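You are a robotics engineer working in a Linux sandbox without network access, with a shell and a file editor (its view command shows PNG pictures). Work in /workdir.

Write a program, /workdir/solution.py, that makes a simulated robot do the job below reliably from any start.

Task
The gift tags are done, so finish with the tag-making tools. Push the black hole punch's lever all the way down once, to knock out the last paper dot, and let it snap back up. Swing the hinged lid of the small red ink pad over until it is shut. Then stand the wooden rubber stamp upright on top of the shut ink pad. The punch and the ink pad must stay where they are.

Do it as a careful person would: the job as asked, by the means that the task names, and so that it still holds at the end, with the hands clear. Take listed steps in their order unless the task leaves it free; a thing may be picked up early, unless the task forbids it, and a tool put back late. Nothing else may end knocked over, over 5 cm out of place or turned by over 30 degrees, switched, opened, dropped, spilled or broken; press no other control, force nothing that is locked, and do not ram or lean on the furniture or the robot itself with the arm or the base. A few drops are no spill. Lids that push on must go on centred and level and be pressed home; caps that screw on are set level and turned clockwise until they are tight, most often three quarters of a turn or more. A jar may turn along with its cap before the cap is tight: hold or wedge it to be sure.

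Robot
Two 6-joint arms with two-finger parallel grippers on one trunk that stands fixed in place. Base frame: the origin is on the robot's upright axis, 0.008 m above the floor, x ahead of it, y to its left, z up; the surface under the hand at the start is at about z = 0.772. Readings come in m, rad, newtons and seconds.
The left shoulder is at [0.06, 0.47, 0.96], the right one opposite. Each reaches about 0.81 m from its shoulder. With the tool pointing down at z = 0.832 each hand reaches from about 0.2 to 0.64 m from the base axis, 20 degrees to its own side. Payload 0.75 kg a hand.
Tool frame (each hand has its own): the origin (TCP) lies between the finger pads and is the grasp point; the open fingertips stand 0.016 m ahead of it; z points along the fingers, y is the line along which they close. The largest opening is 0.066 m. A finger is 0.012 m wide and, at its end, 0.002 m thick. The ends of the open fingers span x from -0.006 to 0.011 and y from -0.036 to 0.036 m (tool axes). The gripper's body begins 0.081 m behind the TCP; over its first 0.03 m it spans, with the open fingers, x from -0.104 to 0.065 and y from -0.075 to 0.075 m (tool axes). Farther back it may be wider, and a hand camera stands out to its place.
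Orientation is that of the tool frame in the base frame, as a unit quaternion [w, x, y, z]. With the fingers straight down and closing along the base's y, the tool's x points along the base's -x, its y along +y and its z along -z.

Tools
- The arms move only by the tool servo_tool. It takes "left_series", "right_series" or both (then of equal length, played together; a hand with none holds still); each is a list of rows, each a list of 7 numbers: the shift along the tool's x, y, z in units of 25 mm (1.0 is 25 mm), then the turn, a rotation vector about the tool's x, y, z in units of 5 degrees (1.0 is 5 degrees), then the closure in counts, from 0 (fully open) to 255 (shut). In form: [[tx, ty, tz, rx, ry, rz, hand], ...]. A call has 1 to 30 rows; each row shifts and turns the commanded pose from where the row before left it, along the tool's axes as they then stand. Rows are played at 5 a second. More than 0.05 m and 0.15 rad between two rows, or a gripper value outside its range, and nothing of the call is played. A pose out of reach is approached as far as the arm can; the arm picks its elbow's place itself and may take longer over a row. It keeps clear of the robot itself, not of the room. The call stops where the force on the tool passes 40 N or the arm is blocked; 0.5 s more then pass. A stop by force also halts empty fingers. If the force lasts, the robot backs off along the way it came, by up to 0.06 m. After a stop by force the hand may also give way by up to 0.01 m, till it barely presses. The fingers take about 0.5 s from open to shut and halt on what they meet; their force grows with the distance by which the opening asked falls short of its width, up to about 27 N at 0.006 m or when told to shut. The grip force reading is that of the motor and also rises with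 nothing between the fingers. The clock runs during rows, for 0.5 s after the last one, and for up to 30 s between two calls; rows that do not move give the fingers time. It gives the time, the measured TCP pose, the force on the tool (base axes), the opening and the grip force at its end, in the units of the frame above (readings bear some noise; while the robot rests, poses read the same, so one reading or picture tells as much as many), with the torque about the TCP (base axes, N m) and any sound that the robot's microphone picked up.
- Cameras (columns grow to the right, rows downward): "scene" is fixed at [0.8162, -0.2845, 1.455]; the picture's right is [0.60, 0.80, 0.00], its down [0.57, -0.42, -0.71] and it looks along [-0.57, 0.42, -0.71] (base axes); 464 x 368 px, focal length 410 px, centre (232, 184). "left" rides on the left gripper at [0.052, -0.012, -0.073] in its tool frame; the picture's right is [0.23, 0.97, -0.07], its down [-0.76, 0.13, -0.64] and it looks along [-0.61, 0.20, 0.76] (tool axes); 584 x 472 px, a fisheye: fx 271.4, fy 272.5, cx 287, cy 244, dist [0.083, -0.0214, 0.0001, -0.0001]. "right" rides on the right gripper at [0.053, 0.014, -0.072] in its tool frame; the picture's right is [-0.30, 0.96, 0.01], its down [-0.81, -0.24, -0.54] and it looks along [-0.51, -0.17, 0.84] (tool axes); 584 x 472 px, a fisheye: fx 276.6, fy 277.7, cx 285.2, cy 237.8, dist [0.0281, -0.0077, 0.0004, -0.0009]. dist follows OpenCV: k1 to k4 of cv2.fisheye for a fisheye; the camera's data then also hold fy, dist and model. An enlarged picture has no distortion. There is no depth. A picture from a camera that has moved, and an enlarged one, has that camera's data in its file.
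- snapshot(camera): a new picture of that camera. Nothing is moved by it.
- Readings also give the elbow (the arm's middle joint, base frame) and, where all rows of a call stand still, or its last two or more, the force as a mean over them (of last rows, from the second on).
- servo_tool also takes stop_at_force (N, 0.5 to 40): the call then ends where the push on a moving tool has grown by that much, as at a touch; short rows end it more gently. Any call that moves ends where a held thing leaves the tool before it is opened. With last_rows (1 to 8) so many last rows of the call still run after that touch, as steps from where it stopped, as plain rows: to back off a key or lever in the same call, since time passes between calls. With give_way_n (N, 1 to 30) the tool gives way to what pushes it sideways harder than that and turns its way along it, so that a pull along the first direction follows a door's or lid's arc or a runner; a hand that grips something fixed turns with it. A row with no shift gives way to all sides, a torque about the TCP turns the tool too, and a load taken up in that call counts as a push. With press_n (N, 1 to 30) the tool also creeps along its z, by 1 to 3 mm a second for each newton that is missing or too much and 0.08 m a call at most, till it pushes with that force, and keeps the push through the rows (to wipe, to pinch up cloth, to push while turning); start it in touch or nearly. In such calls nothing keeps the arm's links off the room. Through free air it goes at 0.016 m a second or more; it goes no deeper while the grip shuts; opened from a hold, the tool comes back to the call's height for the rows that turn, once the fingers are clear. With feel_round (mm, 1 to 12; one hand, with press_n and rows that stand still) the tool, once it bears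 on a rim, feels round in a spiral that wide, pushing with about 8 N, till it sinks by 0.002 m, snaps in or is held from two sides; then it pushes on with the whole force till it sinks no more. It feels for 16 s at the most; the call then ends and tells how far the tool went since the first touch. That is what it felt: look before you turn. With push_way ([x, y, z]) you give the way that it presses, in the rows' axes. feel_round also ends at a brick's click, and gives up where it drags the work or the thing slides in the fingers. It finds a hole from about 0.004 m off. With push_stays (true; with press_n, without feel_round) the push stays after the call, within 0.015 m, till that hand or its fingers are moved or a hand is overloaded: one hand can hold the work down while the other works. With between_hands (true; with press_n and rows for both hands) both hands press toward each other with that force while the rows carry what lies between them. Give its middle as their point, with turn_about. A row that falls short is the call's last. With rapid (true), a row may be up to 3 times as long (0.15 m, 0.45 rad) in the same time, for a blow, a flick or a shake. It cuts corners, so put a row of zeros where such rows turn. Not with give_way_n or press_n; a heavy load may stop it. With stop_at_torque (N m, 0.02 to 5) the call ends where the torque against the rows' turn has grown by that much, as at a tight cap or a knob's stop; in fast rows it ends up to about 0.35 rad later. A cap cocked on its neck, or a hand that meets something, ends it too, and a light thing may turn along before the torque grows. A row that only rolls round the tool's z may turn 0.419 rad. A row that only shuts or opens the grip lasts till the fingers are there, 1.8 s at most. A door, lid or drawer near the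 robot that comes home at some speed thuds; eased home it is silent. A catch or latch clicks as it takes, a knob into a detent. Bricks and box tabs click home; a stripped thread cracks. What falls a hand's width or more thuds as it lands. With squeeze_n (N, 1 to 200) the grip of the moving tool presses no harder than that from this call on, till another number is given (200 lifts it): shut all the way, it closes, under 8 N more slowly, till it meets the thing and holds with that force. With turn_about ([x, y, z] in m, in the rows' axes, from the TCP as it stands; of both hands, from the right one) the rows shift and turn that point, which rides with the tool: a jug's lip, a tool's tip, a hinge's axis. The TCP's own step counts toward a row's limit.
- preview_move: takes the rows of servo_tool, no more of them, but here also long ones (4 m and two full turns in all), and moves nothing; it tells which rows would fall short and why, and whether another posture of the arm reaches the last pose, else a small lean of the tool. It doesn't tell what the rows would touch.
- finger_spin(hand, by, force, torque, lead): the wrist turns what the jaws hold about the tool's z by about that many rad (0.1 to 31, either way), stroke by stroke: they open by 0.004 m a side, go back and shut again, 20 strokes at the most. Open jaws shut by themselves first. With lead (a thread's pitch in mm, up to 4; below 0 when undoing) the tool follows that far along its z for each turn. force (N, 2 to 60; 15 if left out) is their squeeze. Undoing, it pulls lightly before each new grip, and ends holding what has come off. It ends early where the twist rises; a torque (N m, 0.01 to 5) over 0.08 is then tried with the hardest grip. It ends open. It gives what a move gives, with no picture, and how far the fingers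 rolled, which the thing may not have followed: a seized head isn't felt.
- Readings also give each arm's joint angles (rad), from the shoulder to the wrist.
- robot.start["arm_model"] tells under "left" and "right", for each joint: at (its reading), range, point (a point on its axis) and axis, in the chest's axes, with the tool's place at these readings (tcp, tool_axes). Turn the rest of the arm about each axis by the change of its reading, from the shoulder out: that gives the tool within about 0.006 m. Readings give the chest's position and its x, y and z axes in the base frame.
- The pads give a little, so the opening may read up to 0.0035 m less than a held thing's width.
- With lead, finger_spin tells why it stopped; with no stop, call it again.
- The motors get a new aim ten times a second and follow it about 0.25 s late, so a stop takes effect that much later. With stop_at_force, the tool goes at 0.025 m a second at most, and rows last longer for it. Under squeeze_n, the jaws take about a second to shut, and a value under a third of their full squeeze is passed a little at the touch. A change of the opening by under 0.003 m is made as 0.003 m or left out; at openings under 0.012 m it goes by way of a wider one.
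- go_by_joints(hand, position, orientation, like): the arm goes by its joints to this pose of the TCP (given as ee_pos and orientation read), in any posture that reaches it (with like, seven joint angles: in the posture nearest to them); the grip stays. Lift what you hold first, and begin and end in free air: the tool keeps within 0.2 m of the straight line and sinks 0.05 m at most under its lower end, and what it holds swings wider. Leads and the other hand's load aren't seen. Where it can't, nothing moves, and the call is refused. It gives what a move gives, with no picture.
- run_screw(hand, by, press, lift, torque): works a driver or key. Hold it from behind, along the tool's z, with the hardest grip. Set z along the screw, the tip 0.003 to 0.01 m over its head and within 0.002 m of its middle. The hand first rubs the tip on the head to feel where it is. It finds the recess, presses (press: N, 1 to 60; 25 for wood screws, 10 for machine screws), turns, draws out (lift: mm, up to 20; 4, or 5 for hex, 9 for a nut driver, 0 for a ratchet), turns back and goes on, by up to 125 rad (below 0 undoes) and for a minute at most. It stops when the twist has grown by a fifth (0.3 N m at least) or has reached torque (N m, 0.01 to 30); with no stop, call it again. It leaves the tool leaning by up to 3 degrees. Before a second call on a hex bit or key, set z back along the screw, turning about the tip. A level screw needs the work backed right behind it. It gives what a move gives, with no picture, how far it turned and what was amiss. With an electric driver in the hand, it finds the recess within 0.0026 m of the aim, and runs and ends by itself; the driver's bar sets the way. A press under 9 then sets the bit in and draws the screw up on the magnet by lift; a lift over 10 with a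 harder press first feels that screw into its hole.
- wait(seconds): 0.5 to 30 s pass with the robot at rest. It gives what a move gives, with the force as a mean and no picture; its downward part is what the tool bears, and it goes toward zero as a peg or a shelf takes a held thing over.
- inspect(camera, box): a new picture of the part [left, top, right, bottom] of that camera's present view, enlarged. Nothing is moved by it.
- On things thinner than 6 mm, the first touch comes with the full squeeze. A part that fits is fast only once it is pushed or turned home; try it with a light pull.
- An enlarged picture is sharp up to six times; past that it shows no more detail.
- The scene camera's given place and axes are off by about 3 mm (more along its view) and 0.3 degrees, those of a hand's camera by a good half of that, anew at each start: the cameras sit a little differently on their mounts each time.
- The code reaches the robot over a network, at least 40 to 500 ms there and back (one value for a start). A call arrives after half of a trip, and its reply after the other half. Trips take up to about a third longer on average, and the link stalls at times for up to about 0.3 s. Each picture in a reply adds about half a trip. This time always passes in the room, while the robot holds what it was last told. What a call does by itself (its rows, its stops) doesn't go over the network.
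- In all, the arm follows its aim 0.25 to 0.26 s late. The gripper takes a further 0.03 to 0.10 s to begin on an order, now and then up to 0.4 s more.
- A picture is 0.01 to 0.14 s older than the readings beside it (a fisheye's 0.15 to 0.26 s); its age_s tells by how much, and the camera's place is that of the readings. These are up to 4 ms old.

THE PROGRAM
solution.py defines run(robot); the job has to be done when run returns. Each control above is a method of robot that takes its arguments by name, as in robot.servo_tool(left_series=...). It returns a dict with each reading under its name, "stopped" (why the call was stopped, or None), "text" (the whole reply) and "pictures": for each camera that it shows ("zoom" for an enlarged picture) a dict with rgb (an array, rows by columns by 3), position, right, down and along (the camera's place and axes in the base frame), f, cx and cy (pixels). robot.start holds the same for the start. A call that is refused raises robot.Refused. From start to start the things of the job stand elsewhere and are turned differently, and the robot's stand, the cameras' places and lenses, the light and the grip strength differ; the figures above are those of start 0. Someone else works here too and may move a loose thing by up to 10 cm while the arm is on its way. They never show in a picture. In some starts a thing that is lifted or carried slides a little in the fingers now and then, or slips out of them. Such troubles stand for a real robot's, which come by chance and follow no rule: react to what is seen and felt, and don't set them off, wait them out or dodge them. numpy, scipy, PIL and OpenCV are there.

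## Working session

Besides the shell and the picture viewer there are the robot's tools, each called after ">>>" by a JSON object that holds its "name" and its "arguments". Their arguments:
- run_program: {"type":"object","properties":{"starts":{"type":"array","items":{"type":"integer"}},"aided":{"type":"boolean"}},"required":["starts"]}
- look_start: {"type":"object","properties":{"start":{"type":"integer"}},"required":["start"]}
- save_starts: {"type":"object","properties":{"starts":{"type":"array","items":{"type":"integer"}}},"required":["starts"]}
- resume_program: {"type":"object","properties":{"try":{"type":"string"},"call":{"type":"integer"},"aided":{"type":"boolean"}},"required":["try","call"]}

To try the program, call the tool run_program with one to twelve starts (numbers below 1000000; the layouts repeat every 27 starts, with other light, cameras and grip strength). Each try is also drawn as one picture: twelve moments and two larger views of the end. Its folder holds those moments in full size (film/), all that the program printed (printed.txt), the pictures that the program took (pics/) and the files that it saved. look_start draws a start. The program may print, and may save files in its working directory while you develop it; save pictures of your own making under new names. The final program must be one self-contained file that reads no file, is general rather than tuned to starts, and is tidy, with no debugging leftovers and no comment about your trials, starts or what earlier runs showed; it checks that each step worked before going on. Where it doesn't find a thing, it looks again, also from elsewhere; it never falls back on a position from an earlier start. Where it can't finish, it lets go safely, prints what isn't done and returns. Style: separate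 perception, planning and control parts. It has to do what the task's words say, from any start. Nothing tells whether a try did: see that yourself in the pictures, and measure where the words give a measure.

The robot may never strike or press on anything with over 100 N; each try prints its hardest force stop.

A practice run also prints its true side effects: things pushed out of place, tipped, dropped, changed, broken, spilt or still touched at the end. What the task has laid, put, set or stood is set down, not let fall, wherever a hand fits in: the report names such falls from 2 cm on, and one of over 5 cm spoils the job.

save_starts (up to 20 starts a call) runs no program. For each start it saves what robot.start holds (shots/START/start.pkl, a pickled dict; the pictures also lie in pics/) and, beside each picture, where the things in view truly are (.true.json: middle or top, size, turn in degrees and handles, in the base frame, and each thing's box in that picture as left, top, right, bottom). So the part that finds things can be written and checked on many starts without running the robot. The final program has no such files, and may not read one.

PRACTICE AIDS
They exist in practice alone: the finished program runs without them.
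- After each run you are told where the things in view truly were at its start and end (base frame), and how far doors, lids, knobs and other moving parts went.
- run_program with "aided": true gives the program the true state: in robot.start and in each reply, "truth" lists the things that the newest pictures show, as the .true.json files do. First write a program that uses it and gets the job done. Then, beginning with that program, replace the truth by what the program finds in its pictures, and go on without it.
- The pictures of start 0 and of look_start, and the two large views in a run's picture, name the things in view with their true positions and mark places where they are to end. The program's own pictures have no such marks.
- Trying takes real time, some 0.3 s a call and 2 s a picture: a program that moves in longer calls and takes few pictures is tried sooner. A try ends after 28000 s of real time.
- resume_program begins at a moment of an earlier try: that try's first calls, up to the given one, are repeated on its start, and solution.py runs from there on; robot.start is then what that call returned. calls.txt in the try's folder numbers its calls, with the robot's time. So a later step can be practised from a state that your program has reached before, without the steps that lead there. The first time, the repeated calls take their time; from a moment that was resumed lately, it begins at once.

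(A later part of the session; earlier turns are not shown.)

```bash
cd /workdir && wc -l src/*.py && cat src/30_plan.py
```

```text
  146 src/00_geometry.py
  126 src/10_robot.py
  241 src/20_views.py
   92 src/22_calib.py
   94 src/24_cues.py
  240 src/26_things.py
  107 src/28_eyes.py
  376 src/30_plan.py
  135 src/50_arm.py
  338 src/55_job.py
 1895 total
# ======================================================================================
# Planning
# ======================================================================================

@lru_cache(maxsize=8)
def hand_points(opening):
    """Points on the hand in tool axes, and which of them belong to the fingers."""
    points = np.vstack([edge_points(solid, 0.012) for solid in hand_solids(opening)])
    return points, points[:, 2] > -0.06


@lru_cache(maxsize=4)
def finger_end(sign, opening):
    """Points on the end of one finger, in tool axes."""
    return edge_points(finger_solid(sign, opening)[:8], 0.001)


class Room:
    """What a hand has to keep clear of: the table, the robot's stand, the clutter at
    the table's back, and the given solids."""

    def __init__(self, height, solids=()):
        self.height = height
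        fixed = [PLATFORM, block((0.70, 1.2), (-1, 1), (0, 1.6))]
        self.bodies = [(solid.min(axis=0), solid.max(axis=0), np.unique(ConvexHull(solid).equations.round(5), axis=0))
                       for solid in [*fixed, *solids]]

    def gap(self, points):
        """The least distance of these points from the solids, up to 0.04 m."""
        least = 0.04
        for low, high, faces in self.bodies:
            near = points[np.all((points > low - least) & (points < high + least), axis=1)]
            if len(near):
                least = min(least, (near @ faces[:, :3].T + faces[:, 3]).max(axis=1).min())
        return least

    def hand_gap(self, pose, opening):
        """The same for a hand, of which only the fingers may come down to the table."""
        own, fingers = hand_points(round(opening, 3))
        points = carry(pose, own)
        return min(self.gap(points), points[~fingers, 2].min() - self.height)


def route(start, goal, pose_of, room, opening):
    """Postures that lead from one posture to another, rising or drawing back from what is in the way."""
    def gap(joints):
        pose = pose_of(joints)
        return min(room.hand_gap(pose, opening), pose[2, 3] - room.height - 0.045)

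    def free(first, second):
        count = int(np.abs(second - first).max() / 0.03) + 2
        return all(gap(joints) >= enough for joints in np.linspace(first, second, count))

    detours = [np.zeros(6)] + [size * np.array([0, -1, bend, 0, 0, 0]) for size in (0.12, 0.25, 0.45) for bend in (0.5, 1.4)]
    for slack in (0.9, 0.5):
        least = min(0.035, gap(start), gap(goal))
        enough = min(slack * least, least - 0.002)
        outs, ins = ([step for step in detours if free(end, end + step)] for end in (start, goal))
        for out, back in sorted(itertools.product(outs, ins), key=lambda pair: np.abs(pair).sum()):
            if free(start + out, goal + back):
                return [start + out] * bool(out.any()) + [goal + back] * bool(back.any()) + [goal]
    raise Trouble("there is no free way for the arm")


def rest_posture(linkage, scene_picture):
    """A posture drawn back from the table that hides little of it from the scene camera."""
    work = block(np.linspace(0.30, 0.62, 17), np.linspace(-0.32, 0.32, 33), [TABLE_GUESS])

    def left_in_view(joints):
        view = View(scene_picture)
        view.hide(linkage.solids(joints, FULL_OPENING, linkage.pose(joints)))
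        return sample(view.shown, view.project(work)[None]).sum()

    places = [(0.25, 0.30), (0.29, 0.39), (0.30, 0.47), (0.18, 0.27)]
    postures = [linkage.solve(frame(tool_axes(0, 0.1), [x, y * linkage.sign, 1.04])) for x, y in places]
    return max((joints for joints in postures if joints is not None), key=left_in_view)


def viewpoints(linkage, round_number):
    """Postures from which a hand's camera overlooks its half of the table; others each round."""
    shift = [0.025 * (round_number % 3), -0.04 * (round_number % 2), 0.01 * (round_number % 4)]
    spots = [((0.34, 0.10, 0.99), 0.0, 0.2), ((0.49, 0.13, 0.95), -0.7, 0.35), ((0.52, 0.25, 0.97), -1.3, 0.15),
             ((0.41, 0.26, 0.98), -0.2, 0.1)]
    poses = [frame(tool_axes(heading * linkage.sign, lean), np.add(place, shift) * [1, linkage.sign, 1])
             for place, heading, lean in spots]
    return [joints for joints in map(linkage.solve, poses) if joints is not None]


@dataclass
class Move:
    """One way to do a step: `path` gives the tool's poses for the thing as it lies."""

    arm: object
    path: object
    merit: float


def reachable(linkage, poses):
    joints = None
    for pose in poses:
        before, joints = joints, linkage.solve(pose, joints)
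        if joints is None or joints[4] < 0.25 or (before is not None and np.abs(joints - before).max() > 1.2):
            return False
    return True


def ranked(moves, thing, rooms, opening):
    """The moves that are in reach and have room, the best first; tight and far ones lose merit.
    `rooms` holds one room for the whole path, or one for each of its poses."""
    waiting, rated = sorted(moves, key=lambda move: move.merit), []
    while waiting or rated:
        if rated and (not waiting or rated[-1].merit >= waiting[-1].merit):
            move = rated.pop()
            if reachable(move.arm.linkage, move.path(thing)):
                yield move
            continue
        move = waiting.pop()
        poses, gap = move.path(thing), 0.02
        stretch = max(map(move.arm.linkage.stretch, poses))
        for pose, room in zip(poses, itertools.cycle(rooms)):
            gap = min(gap, room.hand_gap(pose, opening)) if gap > 0 and stretch < Linkage.REACH else 0.0
        if gap > 0:
            strain = 3 * (1 - gap / 0.02) ** 2 + 3 * max(1 - gap / 0.005, 0) + (max(stretch - 0.535, 0) / 0.04) ** 2
            rated.append(replace(move, merit=move.merit - strain))
            rated.sort(key=lambda move: move.merit)


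def press_path(axes, punch):
    """Shut fingers: high over the lever's handle, just over it, and with the lever down."""
    top, bottom = punch.handle(0.0), punch.handle(punch.FULL_SWING)
    bottom[:2] += 0.3 * (top - bottom)[:2]
    return [tool_at(axes, fingertip(1, 0.0), place) for place in (top + 0.06 * UP, top + 0.008 * UP, bottom)]


def press_moves(arms, punch):
    for arm, lean, roll in itertools.product(arms, np.arange(6) * 0.12, (0.0, 0.7, -0.7)):
        axes = tool_axes(bearing(punch.place - arm.linkage.shoulder), lean, roll)
        yield Move(arm, partial(press_path, axes), -2 * lean - 0.1 * abs(roll))


def pinch_grip(along, axes):
    """In the pad's axes: the tool across the flat lid, with one finger as deep in the gap at
    the hinge as its taper allows. Also how far the other finger reaches below the lid's rim."""
    grip = tool_at(axes, fingertip(1, 0.0), [along, (Pad.LID_START + Pad.LID_END) / 2, 0.0])
    own = np.vstack([finger_end(sign, Pad.LID_END - Pad.LID_START) for sign in (1, -1)])
    _, y, z = carry(grip, own).T
    inner, thick = y < grip[1, 3], own[:, 2] < 0.011
    rise = Pad.CASE[:, 2].max() - z[inner & thick].min()
    return shifted(grip, rise * UP), Pad.PIVOT[2] - rise - z[~inner].min()


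def pinch_path(grip, swing, pad):
    """Fingers ajar: high over the lid, just over it, at the gap, and down in it; then
    round the hinge with the lid between them, half way and the whole swing; and away."""
    height = Pad.PIVOT[2] - carry(grip, SHUT_TIP)[:, 2].min()
    poses = [shifted(grip, [0, y, z]) for y, z in ((0.001, 0.06), (0.001, height + 0.006), (0.001, height - 0.002), (0.002, 0.0))]
    poses += [hinged(pad.PIVOT, share * swing) @ grip for share in (0.5, 1.0)]
    poses += [shifted(poses[-1], lift * UP - back * poses[-1][:3, 2]) for lift, back in ((0.007, 0.003), (0.025, 0.03))]
    return [pad.pose @ pose for pose in poses]


def pinch_moves(arms, swing):
    leans = np.radians(np.arange(-50, 51, 5))
    ways = itertools.product((0.0, 0.014, -0.014, 0.028, -0.028), (0.0, np.pi), leans, (0.0, -0.06, 0.06))
    for along, heading, lean, tilt in ways:
        grip, overlap = pinch_grip(along, turn([tilt, 0, 0]) @ tool_axes(heading, lean))
        merit = -1.5 * abs(lean) - 10 * abs(along) - 5 * abs(tilt) - 500 * max(0.006 - overlap, 0.0)
        if overlap > 0.003:
            yield from (Move(arm, partial(pinch_path, grip, swing), merit) for arm in arms)


LID_STATIONS = np.radians([15, 30, 45, 62, 80, 95, 109, 121, 136, 151, 166, 177])
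BESIDE, DOWN, UNDER, FREED, TIPPED, HOME = 2, 3, 4, 7, 11, 16


def lid_swing_at(station):
    return LID_STATIONS[station - UNDER - 1]


def lid_path(edge, inward, skew, lean, finger, pad):
    """One open finger, leaning like a ramp. It comes from above to BESIDE the lid's edge, goes
    DOWN and UNDER it, and round the hinge till the lid is FREED, TIPPED over and HOME."""
    axes = pad.pose[:3, :3] @ tool_axes(inward + skew, lean, -finger * np.pi / 2)

    def pose(depth, swing, height=None):
        """The fingertip so deep behind the lid; without a height, the finger touches the lid's back."""
        lid = pad.pose @ hinged(pad.PIVOT, swing)
        tool = tool_at(axes, fingertip(finger, FULL_OPENING), carry(lid, edge + depth * level(inward)))
        if height is None:
            x, y, z = carry(inverse(lid) @ tool, finger_end(finger, FULL_OPENING)).T
            height = pad.LID_GAP - z[(np.abs(x) < pad.LID_SIDE) & (y < pad.LID_END)].max(initial=0.0)
        return shifted(tool, height * lid[:3, 2])

    below = 0.0025 - min(0.02 * np.sin(pad.swing), 0.009)
    bite = (pad.LID_GAP - 0.0025) * np.tan(lean + FINGER_TAPER) + 0.0035
    poses = [shifted(pose(-0.008, pad.swing, below), lift * UP) for lift in (0.07, 0.035, 0.008, 0.0)]
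    poses.append(pose(bite, pad.swing, below))
    poses += [pose(np.interp(swing, [0.15, 0.85], [bite, 0.013]), swing) for swing in np.maximum(LID_STATIONS, pad.swing)]
    return poses + [shifted(poses[-1], 0.07 * UP)]


def lid_moves(arm, pad):
    edges = [([x, pad.LID_END, 0], -np.pi / 2, -4 * abs(x)) for x in (0.0, 0.022, -0.022)]
    edges += [([side * pad.LID_SIDE, y, 0], (1 + side) * np.pi / 2, 70 * (y - 0.08))
              for side in (1, -1) for y in (0.074, 0.069, 0.063)]
    ways = itertools.product(edges, np.radians([0, 15, -15, 30, -30, 45, -45]), np.radians([58, 51, 44, 36]), (1, -1))
    for (edge, inward, merit), skew, lean, finger in ways:
        yield Move(arm, partial(lid_path, np.array(edge), inward, skew, lean, finger), merit + 4 * (lean - 1.0) - skew ** 2)


def hold_path(heading, lean, roll, pad):
    """Shut fingers: from above onto the pad near its hinge; then over to its front, onto that, and away."""
    axes = pad.pose[:3, :3] @ tool_axes(heading, lean, roll)
    heights = SHUT_TIP @ axes[2]
    tip = SHUT_TIP[heights < heights.min() + 0.001].mean(axis=0)
    rear, front = (tool_at(axes, tip, pad.point([x, y, pad.FELT[:, 2].max()]))
                   for x, y in ((0.0, 0.015), (-0.02 * np.cos(heading), -0.013)))
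    if not pad.caught:
        rear = front
    away = 0.02 * UP - 0.05 * axes[:, 2]
    return [shifted(rear, away), shifted(rear, 0.008 * UP), rear, shifted(front, 0.008 * UP), front, shifted(front, away - 0.01 * UP)]


def hold_moves(arm, pad):
    ahead = bearing((pad.place - arm.linkage.shoulder) @ pad.pose[:3, :3])
    ways = itertools.product(np.radians(np.arange(-80, 81, 20)), np.radians([20, 32, 42, 52]), np.arange(-3, 5) * np.pi / 4)
    for skew, lean, roll in ways:
        yield Move(arm, partial(hold_path, ahead + skew, lean, roll), -1.5 * (lean - 0.35) - 0.2 * skew ** 2 - 0.1 * abs(roll))


def lid_merit(lift, hold, release):
    """The later the holding hand can let go, the better."""
    return lift.merit + (hold.merit + 1.5 * (release - TIPPED - 1) if hold else 0.0)


def swept_lid(pad, first, last):
    swings = np.maximum(np.linspace(first, last, 5), pad.swing)
    return [np.vstack([replace(pad, swing=swing).solids()[-1] for swing in swings])]


def swept_hand(poses, opening=FULL_OPENING):
    return [np.vstack([carry(pose, solid) for pose in poses]) for solid in hand_solids(opening)]


def pick_path(grip, stamp):
    """Open fingers: drawn back from the knob, and round it. The grip is given in the stamp's axes."""
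    pose = stamp.pose @ grip
    return [shifted(pose, 0.02 * UP - 0.045 * pose[:3, 2]), pose]


def pick_moves(arms, stamp):
    grasp_point = np.array([0.002, 0.0, 0.005 if stamp.tilt > 0.5 else 0.0])
    ways = itertools.product(np.radians(np.arange(0, 360, 15)), np.radians([5, 20, 35, 48, 60, 72, 84]), (0.0, np.pi))
    for heading, lean, roll in ways:
        grip = tool_at(tool_axes(heading, lean, roll), grasp_point, stamp.size * stamp.KNOB)
        if abs((stamp.pose @ grip)[2, 1]) < 0.15:
            yield from (Move(arm, partial(pick_path, grip), -lean - 0.1 * roll) for arm in arms)


def carry_path(hand, goal, stamp):
    """The hand with the stamp in it: lifted a little, across, down at the goal, and away."""
    down = goal @ inverse(stamp.pose) @ hand
    height = max(down[2, 3] + 0.014, hand[2, 3] + 0.02)
    lifted, over = (shifted(pose, (height - pose[2, 3]) * UP) for pose in (hand, down))
    across = [nudged(lifted, share * twist_between(lifted, over)) for share in np.linspace(0, 1, 8)]
    return across + [down, shifted(down, 0.02 * UP - 0.045 * down[:3, 2])]


def goals_on(pad):
    """Ways for the stamp to stand on the shut pad; lengthwise is best."""
    return [(frame(pad.pose[:3, :3] @ turn(yaw * UP), pad.point(pad.TOP)), -3 * np.sin(yaw) ** 2)
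            for yaw in np.radians(np.arange(0, 360, 15))]


class Planner:
    """Chooses the moves for the things as they lie. Each plan is a tuple that begins
    with its first move, or None where there is no way."""

    def __init__(self, arms, things, table):
        self.arms, self.table = arms, table
        self.punch, self.pad, self.stamp = things[Punch], things[Pad], things[Stamp]

    def room(self, things, solids=()):
        return Room(self.table.height, [*solids, *(solid for thing in things for solid in thing.solids())])

    def press(self):
        moves = ranked(press_moves(self.arms, self.punch), self.punch, [self.room([self.pad, self.stamp])], 0.0)
        return next(zip(moves), None)

    def pinch(self, mind_stamp=True):
        """The move with which one hand turns the flat lid out of its catch, and how far it swings the lid."""
        room = self.room([self.punch] + [self.stamp] * mind_stamp)
        plans = [(replace(move, merit=move.merit + merit), swing) for swing, merit in ((0.38, 0.0), (0.26, -1.0))
                 for move in itertools.islice(ranked(pinch_moves(self.arms, swing), self.pad, [room], AJAR_OPENING), 1)]
        return max(plans, key=lambda plan: plan[0].merit, default=None)

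    def lid(self, mind_stamp=True, swing=None):
        """The move that swings the lid, the move with which the other hand holds the pad, and the
        place in the first one's path at which that hand lets go. A tipped lid needs no holding."""
        pad, others = replace(self.pad, swing=swing or self.pad.swing), [self.punch] + [self.stamp] * mind_stamp

        def clear_of(holds, things, early, late):
            return ranked(holds, pad, [self.room(things, early)] * 3 + [self.room(things, late)] * 3, 0.0)

        best, top = None, -np.inf
        for lifter, holder in (self.arms, self.arms[::-1]):
            lifts = list(itertools.islice(ranked(lid_moves(lifter, pad), pad, [self.room(others)], FULL_OPENING), 40))
            if lifts and pad.swing > lid_swing_at(TIPPED):
                best, top = max((best, top), ((lifts[0], None, UNDER), lifts[0].merit), key=lambda pair: pair[1])
                continue
            for release in (TIPPED + 1, TIPPED) if lifts else ():
                holds = list(clear_of(hold_moves(holder, pad), others, swept_lid(pad, 0.0, 0.9),
                                      swept_lid(pad, 0.8, lid_swing_at(release) + 0.07)))
                for lift in lifts:
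                    if not holds or lid_merit(lift, holds[0], release) < top + 0.3:
                        break
                    poses = lift.path(pad)
                    hold = next(clear_of(holds, [], swept_hand(poses[:FREED + 1]), swept_hand(poses[FREED:release + 1])), None)
                    if hold and lid_merit(lift, hold, release) > top:
                        best, top = (lift, hold, release), lid_merit(lift, hold, release)
        return best

    def carry_stamp(self, stamp, goals):
        """The move that picks the stamp up, and the best of the (pose, merit) goals to which it can be taken."""
        room = self.room([self.punch, self.pad])
        body = np.vstack([edge_points(stamp.PARTS[0], 0.008), stamp.KNOB])
        best, top = None, -np.inf
        for pick in ranked(pick_moves(self.arms, stamp), stamp, [room], FULL_OPENING):
            if pick.merit < top + 0.1:
                break
            hand = pick.path(stamp)[-1]
            moves = [Move(pick.arm, partial(carry_path, hand, goal), pick.merit + merit - 0.1 * turn_between(stamp.pose, goal))
                     for goal, merit in goals]
            for move in ranked([move for move in moves if move.merit > top], stamp, [room], FULL_OPENING):
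                carried = [pose @ inverse(hand) @ stamp.pose for pose in move.path(stamp)]
                if move.merit > top and min(room.gap(carry(pose, body)) for pose in carried[1:-2]) > 0.003:
                    best, top = (pick, carried[-2]), move.merit
                    break
        return best

    def stamp_to_pad(self):
        return self.carry_stamp(self.stamp, goals_on(self.pad)) or self.stamp_to_free_spot()

    def stamp_to_free_spot(self, taken=()):
        """The stamp set down clear of the taken solids, where a new grip can bring it to the pad."""
        room, girth = self.room([self.punch, self.pad], taken), lathed((0.01, 0.0), (0.01, 0.035), (0.04, 0.01), (0.075, 0.015))
        spots = [spot for spot in self.table.bare_spots() if spot[0] < 0.5 and room.gap(spot + girth) > 0.03]
        spots.sort(key=lambda spot: np.linalg.norm(spot - self.stamp.place) + 1.5 * abs(spot[1]))
        ways = self.stamp.ways_to_lie(self.table.height)[1:3 if self.stamp.tilt > 0.5 else 2]
        for spot, way, yaw in itertools.product(spots[:6:2], ways, np.arange(8) * np.pi / 4):
            there = way.changed([*(spot - way.point(way.MIDDLE))[:2], 0, 0, 0, yaw, 0, 0])
            plan = self.carry_stamp(self.stamp, [(there.pose, 0.0)])
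            if plan and self.carry_stamp(there, goals_on(self.pad)):
                return plan
        return None

    def lid_work(self, mind_stamp):
        """All the moves that shut the lid, and their merit together."""
        pinch, swing = (self.pad.caught and self.pinch(mind_stamp)) or (None, None)
        plan = self.lid(mind_stamp, swing)
        if not plan:
            return [], -np.inf
        merit = lid_merit(*plan) + (pinch.merit if pinch else -12.0 * self.pad.caught)
        return [move for move in (pinch, *plan[:2]) if move], merit

    def stamp_aside(self):
        """The stamp put out of the way, if it cramps the hands at the lid."""
        _, cramped = self.lid_work(mind_stamp=True)
        if cramped > -6.0:
            return None
        moves, free = self.lid_work(mind_stamp=False)
        if not free > cramped + 2.0:
            return None
        return self.stamp_to_free_spot([solid for move in moves for solid in swept_hand(move.path(self.pad))])
```

```bash
cd /workdir && cat src/55_job.py
```

```text
class Job:
    """The three steps, each planned from fresh pictures and checked when it is done."""

    def __init__(self, robot):
        self.arms = left, right = [Arm(robot, side) for side in SIDES]
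        left.partner, right.partner = right, left
        self.rests = {arm: rest_posture(arm.linkage, robot.start["pictures"]["scene"]) for arm in self.arms}
        self.eyes = Eyes(robot, self.arms)
        self.refusal = robot.Refused
        self.things, self.pressed = {}, False
        self.tours, self.pinches = itertools.count(), itertools.count()

    # ---- Moving about ----

    def goal_pose(self, arm):
        return self.eyes.calibration.true_pose(arm.linkage, arm.goal)

    def solids(self):
        return [solid for thing in self.things.values() for solid in thing.solids()]

    def travel(self, arm, joints):
        """Take the arm to a posture, round the things and the other arm. While a thing is not found, it may be anywhere."""
        if np.abs(joints - arm.goal).max() < 0.01:
            return
        if not arm.aim_known:
            arm.jump(arm.joints)
        unknown = [block((0.24, 0.7), (-0.5, 0.5), (0.7, TABLE_GUESS + 0.11))] if len(self.things) < 3 else []
        room = Room(self.eyes.table.height if self.eyes.table else TABLE_GUESS,
                    unknown + self.solids() + self.eyes.arm_solids(arm.partner))
        arm.follow(route(arm.goal, joints, partial(self.eyes.calibration.true_pose, arm.linkage), room, arm.opening), BRISK)

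    def travel_to(self, arm, pose):
        self.travel(arm, self.eyes.calibration.joints_for(arm.linkage, pose, arm.linkage.solve(pose)))

    def glide(self, arm, poses, pace, within=None, push=0.0):
        """Take the hand through these true poses in straight lines; with `within`, precisely to the last."""
        last, path = self.goal_pose(arm), [arm.goal]
        for pose in poses:
            twist = twist_between(last, pose)
            count = int(max(np.linalg.norm(twist[:3]) / 0.02, np.linalg.norm(twist[3:]) / 0.1)) + 1
            for share in np.linspace(0, 1, count + 1)[1:]:
                path.append(self.eyes.calibration.joints_for(arm.linkage, nudged(last, share * twist), path[-1]))
            last = pose
        arm.follow(path[1:], pace, push)
        if within:
            arm.settle(within)

    def feel_down(self, arm, step, count):
        """Lower the hand in small steps till it no longer follows. Tells whether it met something."""
        for _ in range(count):
            before = arm.read_pose[2, 3]
            self.glide(arm, [shifted(self.goal_pose(arm), -step * UP)], CREEPING)
            if abs(before - arm.read_pose[2, 3]) < 0.4 * step and arm.shortfall()[2] < -0.001:
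                return True
        return False

    def back_off(self, arm):
        """Take a hand that is down among the things back along its fingers."""
        arm.ease()
        pose = self.goal_pose(arm)
        if self.eyes.table and pose[2, 3] < self.eyes.table.height + 0.1:
            self.glide(arm, [shifted(pose, -0.015 * pose[:3, 2]), shifted(pose, 0.03 * UP - 0.04 * pose[:3, 2])], CAREFUL)

    def withdraw(self):
        for arm in sorted(self.arms, key=lambda arm: -arm.read_pose[2, 3]):
            self.travel(arm, self.rests[arm])
            arm.set_grip(OPEN)

    def let_go(self):
        """Set down what is held, and take both hands off the things."""
        for arm in self.arms:
            if arm.holds_knob():
                self.feel_down(arm, 0.004, 25)
                arm.set_grip(OPEN)
            elif arm.holds_lid():
                arm.ease()
                arm.set_grip(AJAR)
        for arm in sorted(self.arms, key=lambda arm: arm.push):
            self.back_off(arm)
        self.withdraw()

    # ---- Looking ----

    def tour(self):
        """The scene camera's overview, and each hand camera's shots from a few new viewpoints."""
        self.withdraw()
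        shots, round_number = [], next(self.tours)
        for arm in self.arms:
            for joints in viewpoints(arm.linkage, round_number):
                self.travel(arm, joints)
                shots.append(self.eyes.shoot(arm))
            self.travel(arm, self.rests[arm])
        return self.eyes.overview(), shots

    def find(self, like, evidence):
        return find(like, evidence, [] if isinstance(like, Punch) else [self.things[Punch]])

    def survey(self):
        """Look the whole table over and find all three things."""
        evidence = self.eyes.take_in(*self.tour())
        for kind in (Punch, Pad, Stamp):
            thing = self.find(self.things.get(kind) or kind(frame(np.eye(3), [0.45, 0.0, self.eyes.table.height])), evidence)
            if thing is None or gone(thing, evidence[:1]):
                raise Trouble(f"the {kind.NAME} is nowhere to be seen")
            self.things[kind] = thing
        self.things[Punch], self.things[Pad] = with_size(self.things[Punch], evidence), with_swing(self.things[Pad], evidence)

    def look_again(self, arm, kind):
        """Measure one thing from close by, and see whether the others are where they were."""
        close = self.eyes.look(arm, self.things[kind].place)
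        wide = close[:1] + self.eyes.look_round([thing.place for thing in self.things.values()])
        for each, thing in self.things.items():
            if each is kind or doubtful(thing, wide):
                found = (self.find(thing, close) if each is kind else None) or self.find(thing, wide)
                if found and np.linalg.norm(found.place - thing.place) < 0.13:
                    self.things[each] = found
                elif each is kind or gone(thing, wide):
                    raise Trouble(f"the {each.NAME} is no longer where it was")

    def planner(self):
        return Planner(self.arms, self.things, self.eyes.table)

    def approach(self, kind, plan):
        """Make a plan and take its first move's arm to where that begins; plan anew for as
        long as things turn out to have been moved meanwhile."""
        for _ in range(5):
            before, planned = dict(self.things), plan(self.planner())
            if not planned:
                raise Trouble(f"the hands cannot get at the {kind.NAME}")
            arm = planned[0].arm
            self.travel(arm.partner, self.rests[arm.partner])
            self.travel_to(arm, planned[0].path(self.things[kind])[0])
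            self.look_again(arm, kind)
            if all(self.things[each].distance_from(thing) < 0.012 for each, thing in before.items()):
                return planned
        raise Trouble("the things do not stay put")

    # ---- The steps ----

    def press_punch(self):
        if not self.pressed:
            move, = self.approach(Punch, Planner.press)
            self.press_lever(move.arm, *move.path(self.things[Punch]))
            evidence = self.eyes.look(move.arm, self.things[Punch].place)
        else:
            evidence = self.eyes.take_in(*self.tour())
        if with_swing(self.things[Punch], evidence).swing > 0.6 * Punch.FULL_SWING:
            raise Trouble("the lever has not come back up")

    def press_lever(self, arm, over, near, bottom):
        """Push harder and harder till the lever yields no more, then let it spring back."""
        arm.set_grip(SHUT)
        self.glide(arm, [near], CAREFUL, within=0.002)
        self.glide(arm, [bottom], CREEPING, push=8.0)
        heights = [np.inf] * 3 + [arm.read_pose[2, 3]]
        try:
            while arm.push < 25 or heights[-4] - heights[-1] > 0.0007 or not self.pressed:
                if arm.push > 45 or (np.linalg.norm(arm.force) > 35 and heights[-3] - heights[-1] < 0.001):
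                    break
                arm.follow([arm.goal], CREEPING, push=arm.push + 3.0)
                heights.append(arm.read_pose[2, 3])
                self.pressed = arm.shortfall()[2] > -0.005
        except Stopped:
            pass
        self.glide(arm, [near, over], BRISK)
        arm.set_grip(OPEN)
        if not self.pressed:
            raise Trouble("the lever did not go all the way down")

    def shut_lid(self):
        if not self.things[Pad].shut:
            if self.planner().stamp_aside():
                self.move_stamp(*self.approach(Stamp, Planner.stamp_aside))
            if self.things[Pad].caught and next(self.pinches) % 3 < 2 and self.planner().pinch():
                self.pinch_lid(*self.approach(Pad, Planner.pinch))
            self.swing_lid(*self.approach(Pad, Planner.lid))
            self.things[Pad] = replace(self.things[Pad], swing=Pad.FULL_SWING)
            evidence = self.eyes.take_in(*self.tour())
            pad = with_swing(self.things[Pad], evidence)
            if gone(pad, evidence):
                raise Trouble("the ink pad has shifted")
            self.things[Pad] = pad
            if not pad.shut:
                raise Trouble("the lid is still open")
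        self.things[Pad] = replace(self.things[Pad], swing=Pad.FULL_SWING)

    def pinch_lid(self, move, swing):
        """Take the flat lid by its long edges and turn it out of its catch, while the table holds the case."""
        arm = move.arm
        arm.set_grip(AJAR)
        self.glide(arm, move.path(self.things[Pad])[:2], CAREFUL, within=0.0012)
        pad = fit(self.things[Pad], self.eyes.look(arm, self.things[Pad].place), SLIDING / 2)
        _, near, at_gap, down, half_way, turned, out, away = move.path(pad)
        self.glide(arm, [near], CREEPING, within=0.0007)
        self.glide(arm, [at_gap, down], CREEPING)
        arm.set_grip(SHUT)
        if not arm.holds_lid():
            arm.set_grip(AJAR)
            raise Trouble("the fingers have missed the lid")
        self.glide(arm, [half_way, turned], CREEPING, push=4.0)
        while arm.shortfall()[2] < -0.005 and arm.push < 20 and np.linalg.norm(arm.force) < 30:
            arm.follow([arm.goal], CREEPING, push=arm.push + 3.0)
        arm.ease()
        arm.set_grip(AJAR)
        self.glide(arm, [out], INCHING)
        self.glide(arm, [away], CAREFUL)
        arm.set_grip(OPEN)
        if with_swing(replace(pad, swing=swing), self.eyes.look(arm, pad.place)).caught:
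            raise Trouble("the lid is still in its catch")
        self.things[Pad] = replace(pad, swing=swing - 0.03)

    def swing_lid(self, lift, hold, release):
        """The lid's hinge is stiffer than the light pad can stand up to, so the other hand holds
        the pad: hard and near the hinge at first, then at its front, out of the lid's way."""
        pad, arm = self.things[Pad], lift.arm
        if hold:
            over, near_rear, rear, near_front, front, away = hold.path(pad)
            self.hold_pad(hold.arm, over, near_rear, rear, 28.0 if pad.caught else 10.0)
        self.glide(arm, lift.path(pad)[:BESIDE + 1], CAREFUL, within=0.0012)
        self.things[Pad] = pad = fit(pad, self.eyes.look(arm, pad.place), SLIDING / 2)
        poses = lift.path(pad)
        self.glide(arm, [poses[DOWN]], CREEPING, within=0.001)
        if hold:
            self.raise_lid(arm, poses)
            if pad.caught:
                hold.arm.ease()
                self.glide(hold.arm, [near_rear, near_front, front], CREEPING)
                hold.arm.follow([hold.arm.goal], CREEPING, push=10.0)
            self.glide(arm, poses[FREED:release + 1], CREEPING)
            hold.arm.ease()
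            self.glide(hold.arm, [near_front, away], CAREFUL)
            self.things[Pad] = replace(pad, swing=lid_swing_at(release))
            self.travel(hold.arm, self.rests[hold.arm])
            hold.arm.set_grip(OPEN)
        self.glide(arm, poses[release:HOME + 1], INCHING)
        self.feel_down(arm, 0.0015, 5)
        self.glide(arm, poses[-1:], CAREFUL)

    def raise_lid(self, arm, poses):
        """Get under the lid and lift it well clear of its catch, as hard as the held pad allows."""
        resting = arm.partner.read_pose[2, 3]
        self.glide(arm, poses[UNDER:FREED + 1], CREEPING)
        while arm.shortfall()[2] > 0.008:
            if arm.push < -11 or arm.partner.read_pose[2, 3] > resting + 0.004:
                self.glide(arm, poses[FREED:BESIDE:-1], CREEPING)
                raise Trouble("the lid does not come out of its catch")
            arm.follow([arm.goal], CREEPING, push=arm.push - 2.0)
        arm.ease()
        self.things[Pad] = pad = replace(self.things[Pad], swing=max(self.things[Pad].swing, lid_swing_at(FREED)))
        seen = with_swing(pad, self.eyes.look(arm, pad.place))
        if seen.caught or seen.distance_from(pad) > 0.008:
            raise Trouble("the lid has not followed the finger")

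    def hold_pad(self, arm, over, near, on, push):
        arm.set_grip(SHUT)
        self.travel_to(arm, over)
        self.eyes.fix(*self.eyes.shoot(arm))
        self.glide(arm, [near], CAREFUL, within=0.0015)
        self.glide(arm, [on], CREEPING)
        arm.follow([arm.goal], CREEPING, push=min(push, 19.0))
        while arm.push < push and np.linalg.norm(arm.force) < 30:
            arm.follow([arm.goal], CREEPING, push=arm.push + 3.0)

    def stamp_stands(self):
        stamp, pad = self.things[Stamp], self.things[Pad]
        x, y, z = carry(inverse(pad.pose), stamp.place) - pad.TOP
        return stamp.tilt < 0.15 and abs(x) < 0.014 and abs(y) < 0.011 and abs(z) < 0.007

    def stand_stamp(self):
        for _ in range(4):
            if self.stamp_stands():
                self.withdraw()
                if gone(self.things[Stamp], self.eyes.look_round([self.things[Stamp].place])):
                    break
                return
            pick, goal = self.approach(Stamp, Planner.stamp_to_pad)
            self.move_stamp(pick, goal)
        raise Trouble("the stamp does not stand on the ink pad")

    def move_stamp(self, pick, goal):
        stamp, arm = self.things[Stamp], pick.arm
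        self.glide(arm, pick.path(stamp), CAREFUL, within=0.0015)
        arm.set_grip(SHUT)
        if not arm.holds_knob():
            arm.set_grip(OPEN)
            raise Trouble("the fingers have missed the stamp's knob")
        hand = self.eyes.hand_pose(arm)
        held = inverse(hand) @ stamp.pose
        self.things[Stamp] = replace(stamp, pose=goal)
        self.glide(arm, carry_path(hand, goal, stamp)[:-2], CAREFUL)
        evidence = self.eyes.look(arm, goal[:3, 3])
        hand = self.eyes.hand_pose(arm)
        stamp = in_hand(replace(stamp, pose=hand @ held), hand, evidence)
        if not arm.holds_knob() or gone(stamp, evidence):
            raise Trouble("the stamp has slipped out of the fingers")
        goal = frame(upright(stamp.pose[:3, :3], goal[2, :3]), goal[:3, 3])
        down = carry_path(hand, goal, stamp)[-2]
        self.glide(arm, [shifted(down, 0.008 * UP)], CREEPING, within=0.002)
        self.glide(arm, [shifted(down, 0.001 * UP)], CREEPING)
        if not self.feel_down(arm, 0.0025, 8):
            raise Trouble("the stamp has met nothing to stand on")
        arm.set_grip(OPEN)
        self.glide(arm, carry_path(hand, goal, stamp)[-1:], CAREFUL)
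        evidence = self.eyes.look(arm, goal[:3, 3])
        self.things[Stamp] = best_of([replace(stamp, pose=goal)], evidence, SLIDING)
        if gone(self.things[Stamp], evidence):
            raise Trouble("the stamp has not stayed where it was put")


def persevere(job, step):
    """Try a step a few times, with the hands clear and a new look round in between.
    Gives the last trouble, or None once the step has worked."""
    trouble = None
    for _ in range(6):
        try:
            if trouble and step != job.survey:
                job.survey()
            step()
            return None
        except (Trouble, job.refusal) as error:
            trouble = error
            print(f"Trouble: {error}.")
        try:
            job.let_go()
        except (Trouble, job.refusal) as error:
            print(f"Trouble in letting go: {error}.")
    return trouble


def run(robot):
    job = Job(robot)
    steps = [("finding the things", job.survey), ("pressing the hole punch", job.press_punch),
             ("shutting the ink pad", job.shut_lid), ("standing the stamp on the ink pad", job.stand_stamp)]
    for number, (_, step) in enumerate(steps):
        if persevere(job, step):
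            print("Not done: " + "; ".join(name for name, _ in steps[number:]) + ".")
            return
    print("Done: the punch was pressed once, and the stamp stands on the shut ink pad.")
```

```bash
cd /workdir && cat src/50_arm.py && cat src/10_robot.py && cat dev/mk.sh dev/dbg.py dev/x_pinch2.py
```

```text
# ======================================================================================
# Control
# ======================================================================================

INCHING, CREEPING, CAREFUL, BRISK = 0.004, 0.02, 0.05, 0.12


class Stopped(Trouble):
    """The robot has ended a move early."""


class Arm:
    """Drives one arm along joint paths, making up for its joints' sag and friction."""

    COMPLIANCE = np.array([0.005, 0.0036, 0.0014, 0.010, 0.007, 0.02])
    FRICTION = np.array([0.003, 0.003, 0.003, 0.002, 0.0035, 0.002])
    FRICTION_UNDER_LOAD = np.array([0.0, 0.0024, 0.001, 0.0, 0.0, 0.0])

    def __init__(self, robot, side):
        self.robot, self.side, self.partner = robot, side, self
        self.linkage = Linkage(robot.start, side)
        self.grip = OPEN
        self.take(robot.start)
        self.forget_aim()

    def forget_aim(self):
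        self.goal, self.aim, self.aim_known, self.push = self.joints, self.joints, False, 0.0
        self.way, self.extra_lead = np.zeros(6), np.zeros((2, 6))

    def report(self, reply):
        """Pass a reply to both arms. A stop makes the robot drop the aims of both."""
        for arm in (self, self.partner):
            arm.take(reply)
            if reply["stopped"]:
                arm.forget_aim()

    def take(self, reply):
        """Keep this arm's readings from a reply."""
        w, x, y, z = reply[f"{self.side}_orientation"]
        self.read_pose = frame(Rotation.from_quat([x, y, z, w]).as_matrix(), reply[f"{self.side}_ee_pos"])
        joints = np.array(reply[f"{self.side}_joint angles"])[MOVING_JOINTS]
        pose, jacobian = self.linkage.pose_and_jacobian(joints)
        self.joints = joints + np.linalg.lstsq(jacobian, twist_between(pose, self.read_pose), rcond=0.005)[0]
        self.opening = reply[f"{self.side}_grip_width"]
        self.force = np.array(reply.get(f"{self.side}_mean force", reply[f"{self.side}_force"]))

    def lead(self, joints, way, push):
        """How far each motor's aim has to lie from its joint to keep it moving this way
        while the fingers push down with so many newtons."""
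        weight = self.linkage.gravity(joints)
        friction = self.FRICTION + self.FRICTION_UNDER_LOAD * np.abs(weight)
        load = weight + push * self.linkage.pose_and_jacobian(joints)[1][2]
        return way * friction - self.COMPLIANCE * load + np.where(way > 0, *self.extra_lead)

    def jump(self, joints):
        """Go through free air by the robot's own joint move, which also settles the aim."""
        aim = joints + self.lead(joints, np.zeros(6), 0.0)
        pose = self.linkage.pose(aim)
        x, y, z, w = Rotation.from_matrix(pose[:3, :3]).as_quat().tolist()
        reply = self.robot.go_by_joints(hand=self.side, position=pose[:3, 3].tolist(), orientation=[w, x, y, z],
                                        like=np.insert(aim, 2, 0.0).tolist())
        self.goal, self.aim, self.aim_known = joints, aim, True
        self.report(reply)

    def rows_between(self, first, second):
        """The rows that take the commanded pose from one motor aim to another."""
        step = inverse(self.linkage.pose(first)) @ self.linkage.pose(second)
        shift, rotation = step[:3, 3], turn_vector(step[:3, :3])
        if np.linalg.norm(shift) > 0.045 or np.linalg.norm(rotation) > 0.135:
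            middle = (first + second) / 2
            return self.rows_between(first, middle) + self.rows_between(middle, second)
        return [(shift / 0.025).tolist() + (np.degrees(rotation) / 5).tolist() + [self.grip]]

    def play(self, aims):
        """Send motor aims, five a second."""
        rows = [row for pair in zip([self.aim] + aims, aims) for row in self.rows_between(*pair)]
        self.aim = aims[-1]
        for first in range(0, len(rows), 30):
            try:
                reply = self.robot.servo_tool(**{f"{self.side}_series": rows[first:first + 30]})
                self.report(reply)
                reason = reply["stopped"] or ("out of reach" if "out of reach" in reply["text"] else None)
            except self.robot.Refused as refusal:
                reason = refusal
            if reason:
                self.forget_aim()
                raise Stopped(f"the {self.side} arm was stopped: {reason}")

    def follow(self, path, pace, push=0.0):
        """Move through these postures at a pace in metres a second and ease to a halt,
        while the downward push changes evenly to the given one."""
        stations = [(self.goal, self.way)]
        for goal in path:
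            twist = twist_between(self.linkage.pose(self.goal), self.linkage.pose(goal))
            step = goal - self.goal
            length = max(np.linalg.norm(twist[:3]), 0.3 * np.linalg.norm(twist[3:]), 0.2 * np.abs(step).max())
            count = int((length + 0.001 * abs(push - self.push) / len(path)) / (0.2 * pace)) + 1
            self.way = np.where(np.abs(step) > 0.001, np.sign(step), self.way)
            stations += [(joints, self.way) for joints in np.linspace(self.goal, goal, count + 1)[1:]]
            self.goal = goal
        pushes, self.push = np.linspace(self.push, push, len(stations)), push
        aims = [joints + self.lead(joints, way, push) for (joints, way), push in zip(stations, pushes)]
        self.play(aims[1:-1] + [aims[-1] + share * (aims[-2] - aims[-1]) for share in (0.4, 0.1, 0.0, 0.0)])

    def settle(self, tolerance):
        """Creep up to the goal in free air, learning what lead the joints lack."""
        for _ in range(4):
            if np.linalg.norm(self.shortfall()) < tolerance:
                return
            lacking = np.clip(self.goal - self.joints, -0.01, 0.01)
            self.extra_lead = np.clip(self.extra_lead + 0.6 * lacking * [self.way > 0, self.way <= 0], -0.02, 0.02)
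            self.way = np.where(np.abs(lacking) > 0.001, np.sign(lacking), self.way)
            self.follow([self.goal], CREEPING)

    def shortfall(self):
        """From where the tool is to where it should be."""
        return self.linkage.pose(self.goal)[:3, 3] - self.read_pose[:3, 3]

    def ease(self):
        """Stop pushing."""
        if self.push:
            self.follow([self.goal], CAREFUL)

    def holds_knob(self):
        return self.grip == SHUT and 0.012 < self.opening < Stamp.KNOB_WIDTH + 0.005

    def holds_lid(self):
        return self.grip == SHUT and abs(self.opening - (Pad.LID_END - Pad.LID_START)) < 0.004

    def set_grip(self, closure):
        if closure != self.grip:
            self.grip = closure
            self.play([self.aim] * 3)


# ======================================================================================
# The robot's build
# ======================================================================================

MOVING_JOINTS = [0, 1, 3, 4, 5, 6]
FULL_OPENING = 0.066
FINGER_TAPER = 0.097
OPEN, AJAR, SHUT = 0, 35, 255
AJAR_OPENING = FULL_OPENING * (1 - AJAR / SHUT)
SHUT_TIP = block((-0.0013, 0.0088), (-0.002, 0.002), [0.016])
TABLE_GUESS = 0.78
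PLATFORM = block((-0.25, 0.18), (-0.62, 0.62), (0.70, 0.835))


def fingertip(sign, opening):
    """The middle of one finger's end, in tool axes."""
    return np.array([0.0037, sign * opening / 2, 0.016])


def finger_solid(sign, opening):
    corners = np.vstack([block((-0.0013, 0.0088), (0.0, 0.0015), [0.016]),
                         block((-0.014, 0.018), (0.0035, 0.020), [-0.020]),
                         block((-0.027, 0.028), (0.007, 0.029), [-0.052]),
                         block((-0.022, 0.022), (0.008, 0.030), [-0.081])])
    return (corners + [0, opening / 2, 0]) * [1, sign, 1]


def hand_solids(opening):
    """Convex parts of a hand in tool axes: fingers, rail, motor, housing, camera, wrist."""
    return [finger_solid(1, opening), finger_solid(-1, opening),
            block((-0.022, 0.030), (-0.076, 0.076), (-0.108, -0.081)),
            block((-0.060, 0.022), (-0.028, 0.028), (-0.142, -0.106)),
            block((-0.106, -0.056), (-0.024, 0.024), (-0.142, -0.093)),
            block((0.020, 0.072), (-0.030, 0.030), (-0.095, -0.064)),
            block((-0.030, 0.030), (-0.030, 0.030), (-0.225, -0.142))]


def edge_points(corners, spacing):
    """Points along the edges of a convex solid."""
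    hull = ConvexHull(corners)
    pairs = {tuple(sorted(pair)) for face in hull.simplices
             for pair in itertools.combinations(face, 2)}
    lines = [np.linspace(corners[a], corners[b],
                         int(np.linalg.norm(corners[a] - corners[b]) / spacing) + 2)[1:-1]
             for a, b in pairs]
    return np.vstack([corners[hull.vertices]] + lines)


class Linkage:
    """The kinematics of one arm, as its motors read them."""

    REACH, LEAST_BEND = 0.592, 0.45

    def __init__(self, start, side):
        model = start["arm_model"][side]
        chest = frame(np.array(start["chest axes"]).T, start["chest position"])
        self.zero = np.array(model["at"])[MOVING_JOINTS]
        self.limits = np.array(model["range"])[MOVING_JOINTS]
        self.points = carry(chest, np.array(model["point"])[MOVING_JOINTS])
        axes = np.array(model["axis"])[MOVING_JOINTS] @ chest[:3, :3].T
        self.axes = axes / np.linalg.norm(axes, axis=1, keepdims=True)
        tool = chest @ frame(np.array(model["tool_axes"]).T, model["tcp"])
        self.tool = frame(turn(turn_vector(tool[:3, :3])), tool[:3, 3])
        self.sign = SIDES[side]
        self.shoulder = self.points[1]
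        self.wrist_length = np.linalg.norm(self.tool[:3, 3] - self.points[4])

    def chain(self, joints):
        """The tool's pose, and a point and the direction of each joint's axis."""
        moved, points, axes = np.eye(4), np.empty((6, 3)), np.empty((6, 3))
        for i, angle in enumerate(joints - self.zero):
            points[i], axes[i] = carry(moved, self.points[i]), moved[:3, :3] @ self.axes[i]
            rotation = turn(self.axes[i] * angle)
            moved = moved @ frame(rotation, self.points[i] - rotation @ self.points[i])
        return moved @ self.tool, points, axes

    def pose(self, joints):
        return self.chain(joints)[0]

    def pose_and_jacobian(self, joints):
        pose, points, axes = self.chain(joints)
        return pose, np.vstack([np.cross(axes, pose[:3, 3] - points).T, axes.T])

    def gravity(self, joints):
        """Roughly the torque of the arm's own weight at each joint, in N m."""
        pose, points, axes = self.chain(joints)
        middles = np.vstack([(points[:5] + points[1:]) / 2, carry(pose, [-0.01, 0, -0.09])])
        weights = -9.81 * np.array([0.0, 0.8, 0.32, 0.41, 0.12, 0.7])
        levers = [weights[i:] @ (middles[i:] - points[i]) for i in range(6)]
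        return np.sum(np.cross(levers, UP) * axes, axis=1)

    def stretch(self, pose):
        """How far the wrist is from the shoulder when the tool has this pose."""
        return np.linalg.norm(pose[:3, 3] - self.wrist_length * pose[:3, 2] - self.shoulder)

    def rough_posture(self, pose):
        """An elbow-up posture from which the exact one for a pose can be sought."""
        heading = bearing(pose[:3, 3] - self.wrist_length * pose[:3, 2] - self.shoulder)
        joints = np.array([-self.sign * heading, 0.5, 1.4, 0.0, 1.1, 0.0])
        rolled = self.pose(joints)[:3, :3].T @ pose[:3, :3]
        joints[5] = -self.sign * np.arctan2(rolled[1, 0] - rolled[0, 1], rolled[0, 0] + rolled[1, 1])
        return joints

    def solve(self, pose, near=None):
        """The joint angles for a pose, or None where the arm cannot take it with ease."""
        if self.stretch(pose) > self.REACH:
            return None
        joints = self.rough_posture(pose) if near is None else np.array(near)
        for _ in range(25):
            now, jacobian = self.pose_and_jacobian(joints)
            error = twist_between(now, pose)
            if np.abs(error).max() < 2e-5:
                inside = np.all(joints > self.limits[:, 0] + 0.07) and np.all(joints < self.limits[:, 1] - 0.07)
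                return joints if inside and joints[4] > 0.12 else None
            step = jacobian.T @ np.linalg.solve(jacobian @ jacobian.T + 1e-5 * np.eye(6), error)
            joints = joints + step * min(1.0, 0.5 / np.abs(step).max())
        return None

    def solids(self, joints, opening, pose):
        """Convex parts that cover the whole arm, with its hand at this pose."""
        points = self.chain(joints)[1]
        girth = block(*[(-0.04, 0.04)] * 3)
        links = [np.vstack([points[a] + girth, points[b] + girth]) for a, b in ((1, 2), (2, 4))]
        return links + [carry(pose, solid) for solid in hand_solids(opening)]


cd /workdir; cat src/[0-5]*.py "$@" dev/rec.py > solution.py

def _wrap(cls, name, fn):
    old = getattr(cls, name)
    def new(self, *a, **k):
        r = old(self, *a, **k); fn(self, r, *a, **k); return r
    setattr(cls, name, new)
_wrap(Job, 'glide', lambda j, r, arm, poses, *a, **k: note('glide', arm.side, poses[-1], j.eyes.hand_pose(arm), arm.push))
_wrap(Job, 'approach', lambda j, r, kind, plan: note('plan', kind.NAME, [(m.arm.side, round(m.merit, 2), m.path.args) if isinstance(m, Move) else m for m in r], {k.NAME: (t.pose, t.size, t.swing) for k, t in j.things.items()}))
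_wrap(Arm, 'follow', lambda a, r, *x, **k: note('follow', a.side, a.shortfall(), a.push))
_wrap(Eyes, 'fix', lambda e, r, v, arm, q: note('fix', arm.side, len(r[0]) if r else 0))
for _n in ('survey', 'press_lever', 'pinch_lid', 'swing_lid', 'shut_lid', 'move_stamp'):
    _wrap(Job, _n, lambda j, r, *a, _n=_n: note('done', _n, {k.NAME: (t.pose, t.size, t.swing) for k, t in j.things.items()}))

def tell(robot, arm, tag):
    z=robot.snapshot(camera=arm.side)
    T={t['name']:t for t in (z['truth']['things'] if isinstance(z['truth'],dict) else z['truth'])}
    lid,pad=T.get('ink pad lid',{}),T.get('red ink pad',{})
    c=np.array(pad.get('centre',[0,0,0]))*1000; tell.c=getattr(tell,'c',c)
    print('%s %.0f'%(tag,lid.get('now',-99)),*(c-tell.c).round().astype(int),'w%.1f s%.1f'%(arm.opening*1000,arm.shortfall()[2]*1000),end='; ')
def run(robot):
    j = Job(robot); j.survey()
    if j.planner().stamp_aside(): j.move_stamp(*j.approach(Stamp, Planner.stamp_aside))
    m, sw = j.approach(Pad, Planner.pinch); g=m.path.args[0]
    print('x%.0f lean%.0f tilt%.0f'%(carry(g,fingertip(1,0))[0]*1000,np.degrees(np.arcsin(g[0,2])),np.degrees(g[2,1]*np.sign(g[1,1]))),sw)
    _wrap(Job,'glide',lambda j,r,arm,*a,**k: k.get('within',0)>0.001 or tell(robot,arm,'g'))
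    _wrap(Arm,'set_grip',lambda arm,r,c: c==SHUT and tell(robot,arm,'S'))
    j.pinch_lid(m, sw); print('seen %.0f'%np.degrees(j.things[Pad].swing))
```

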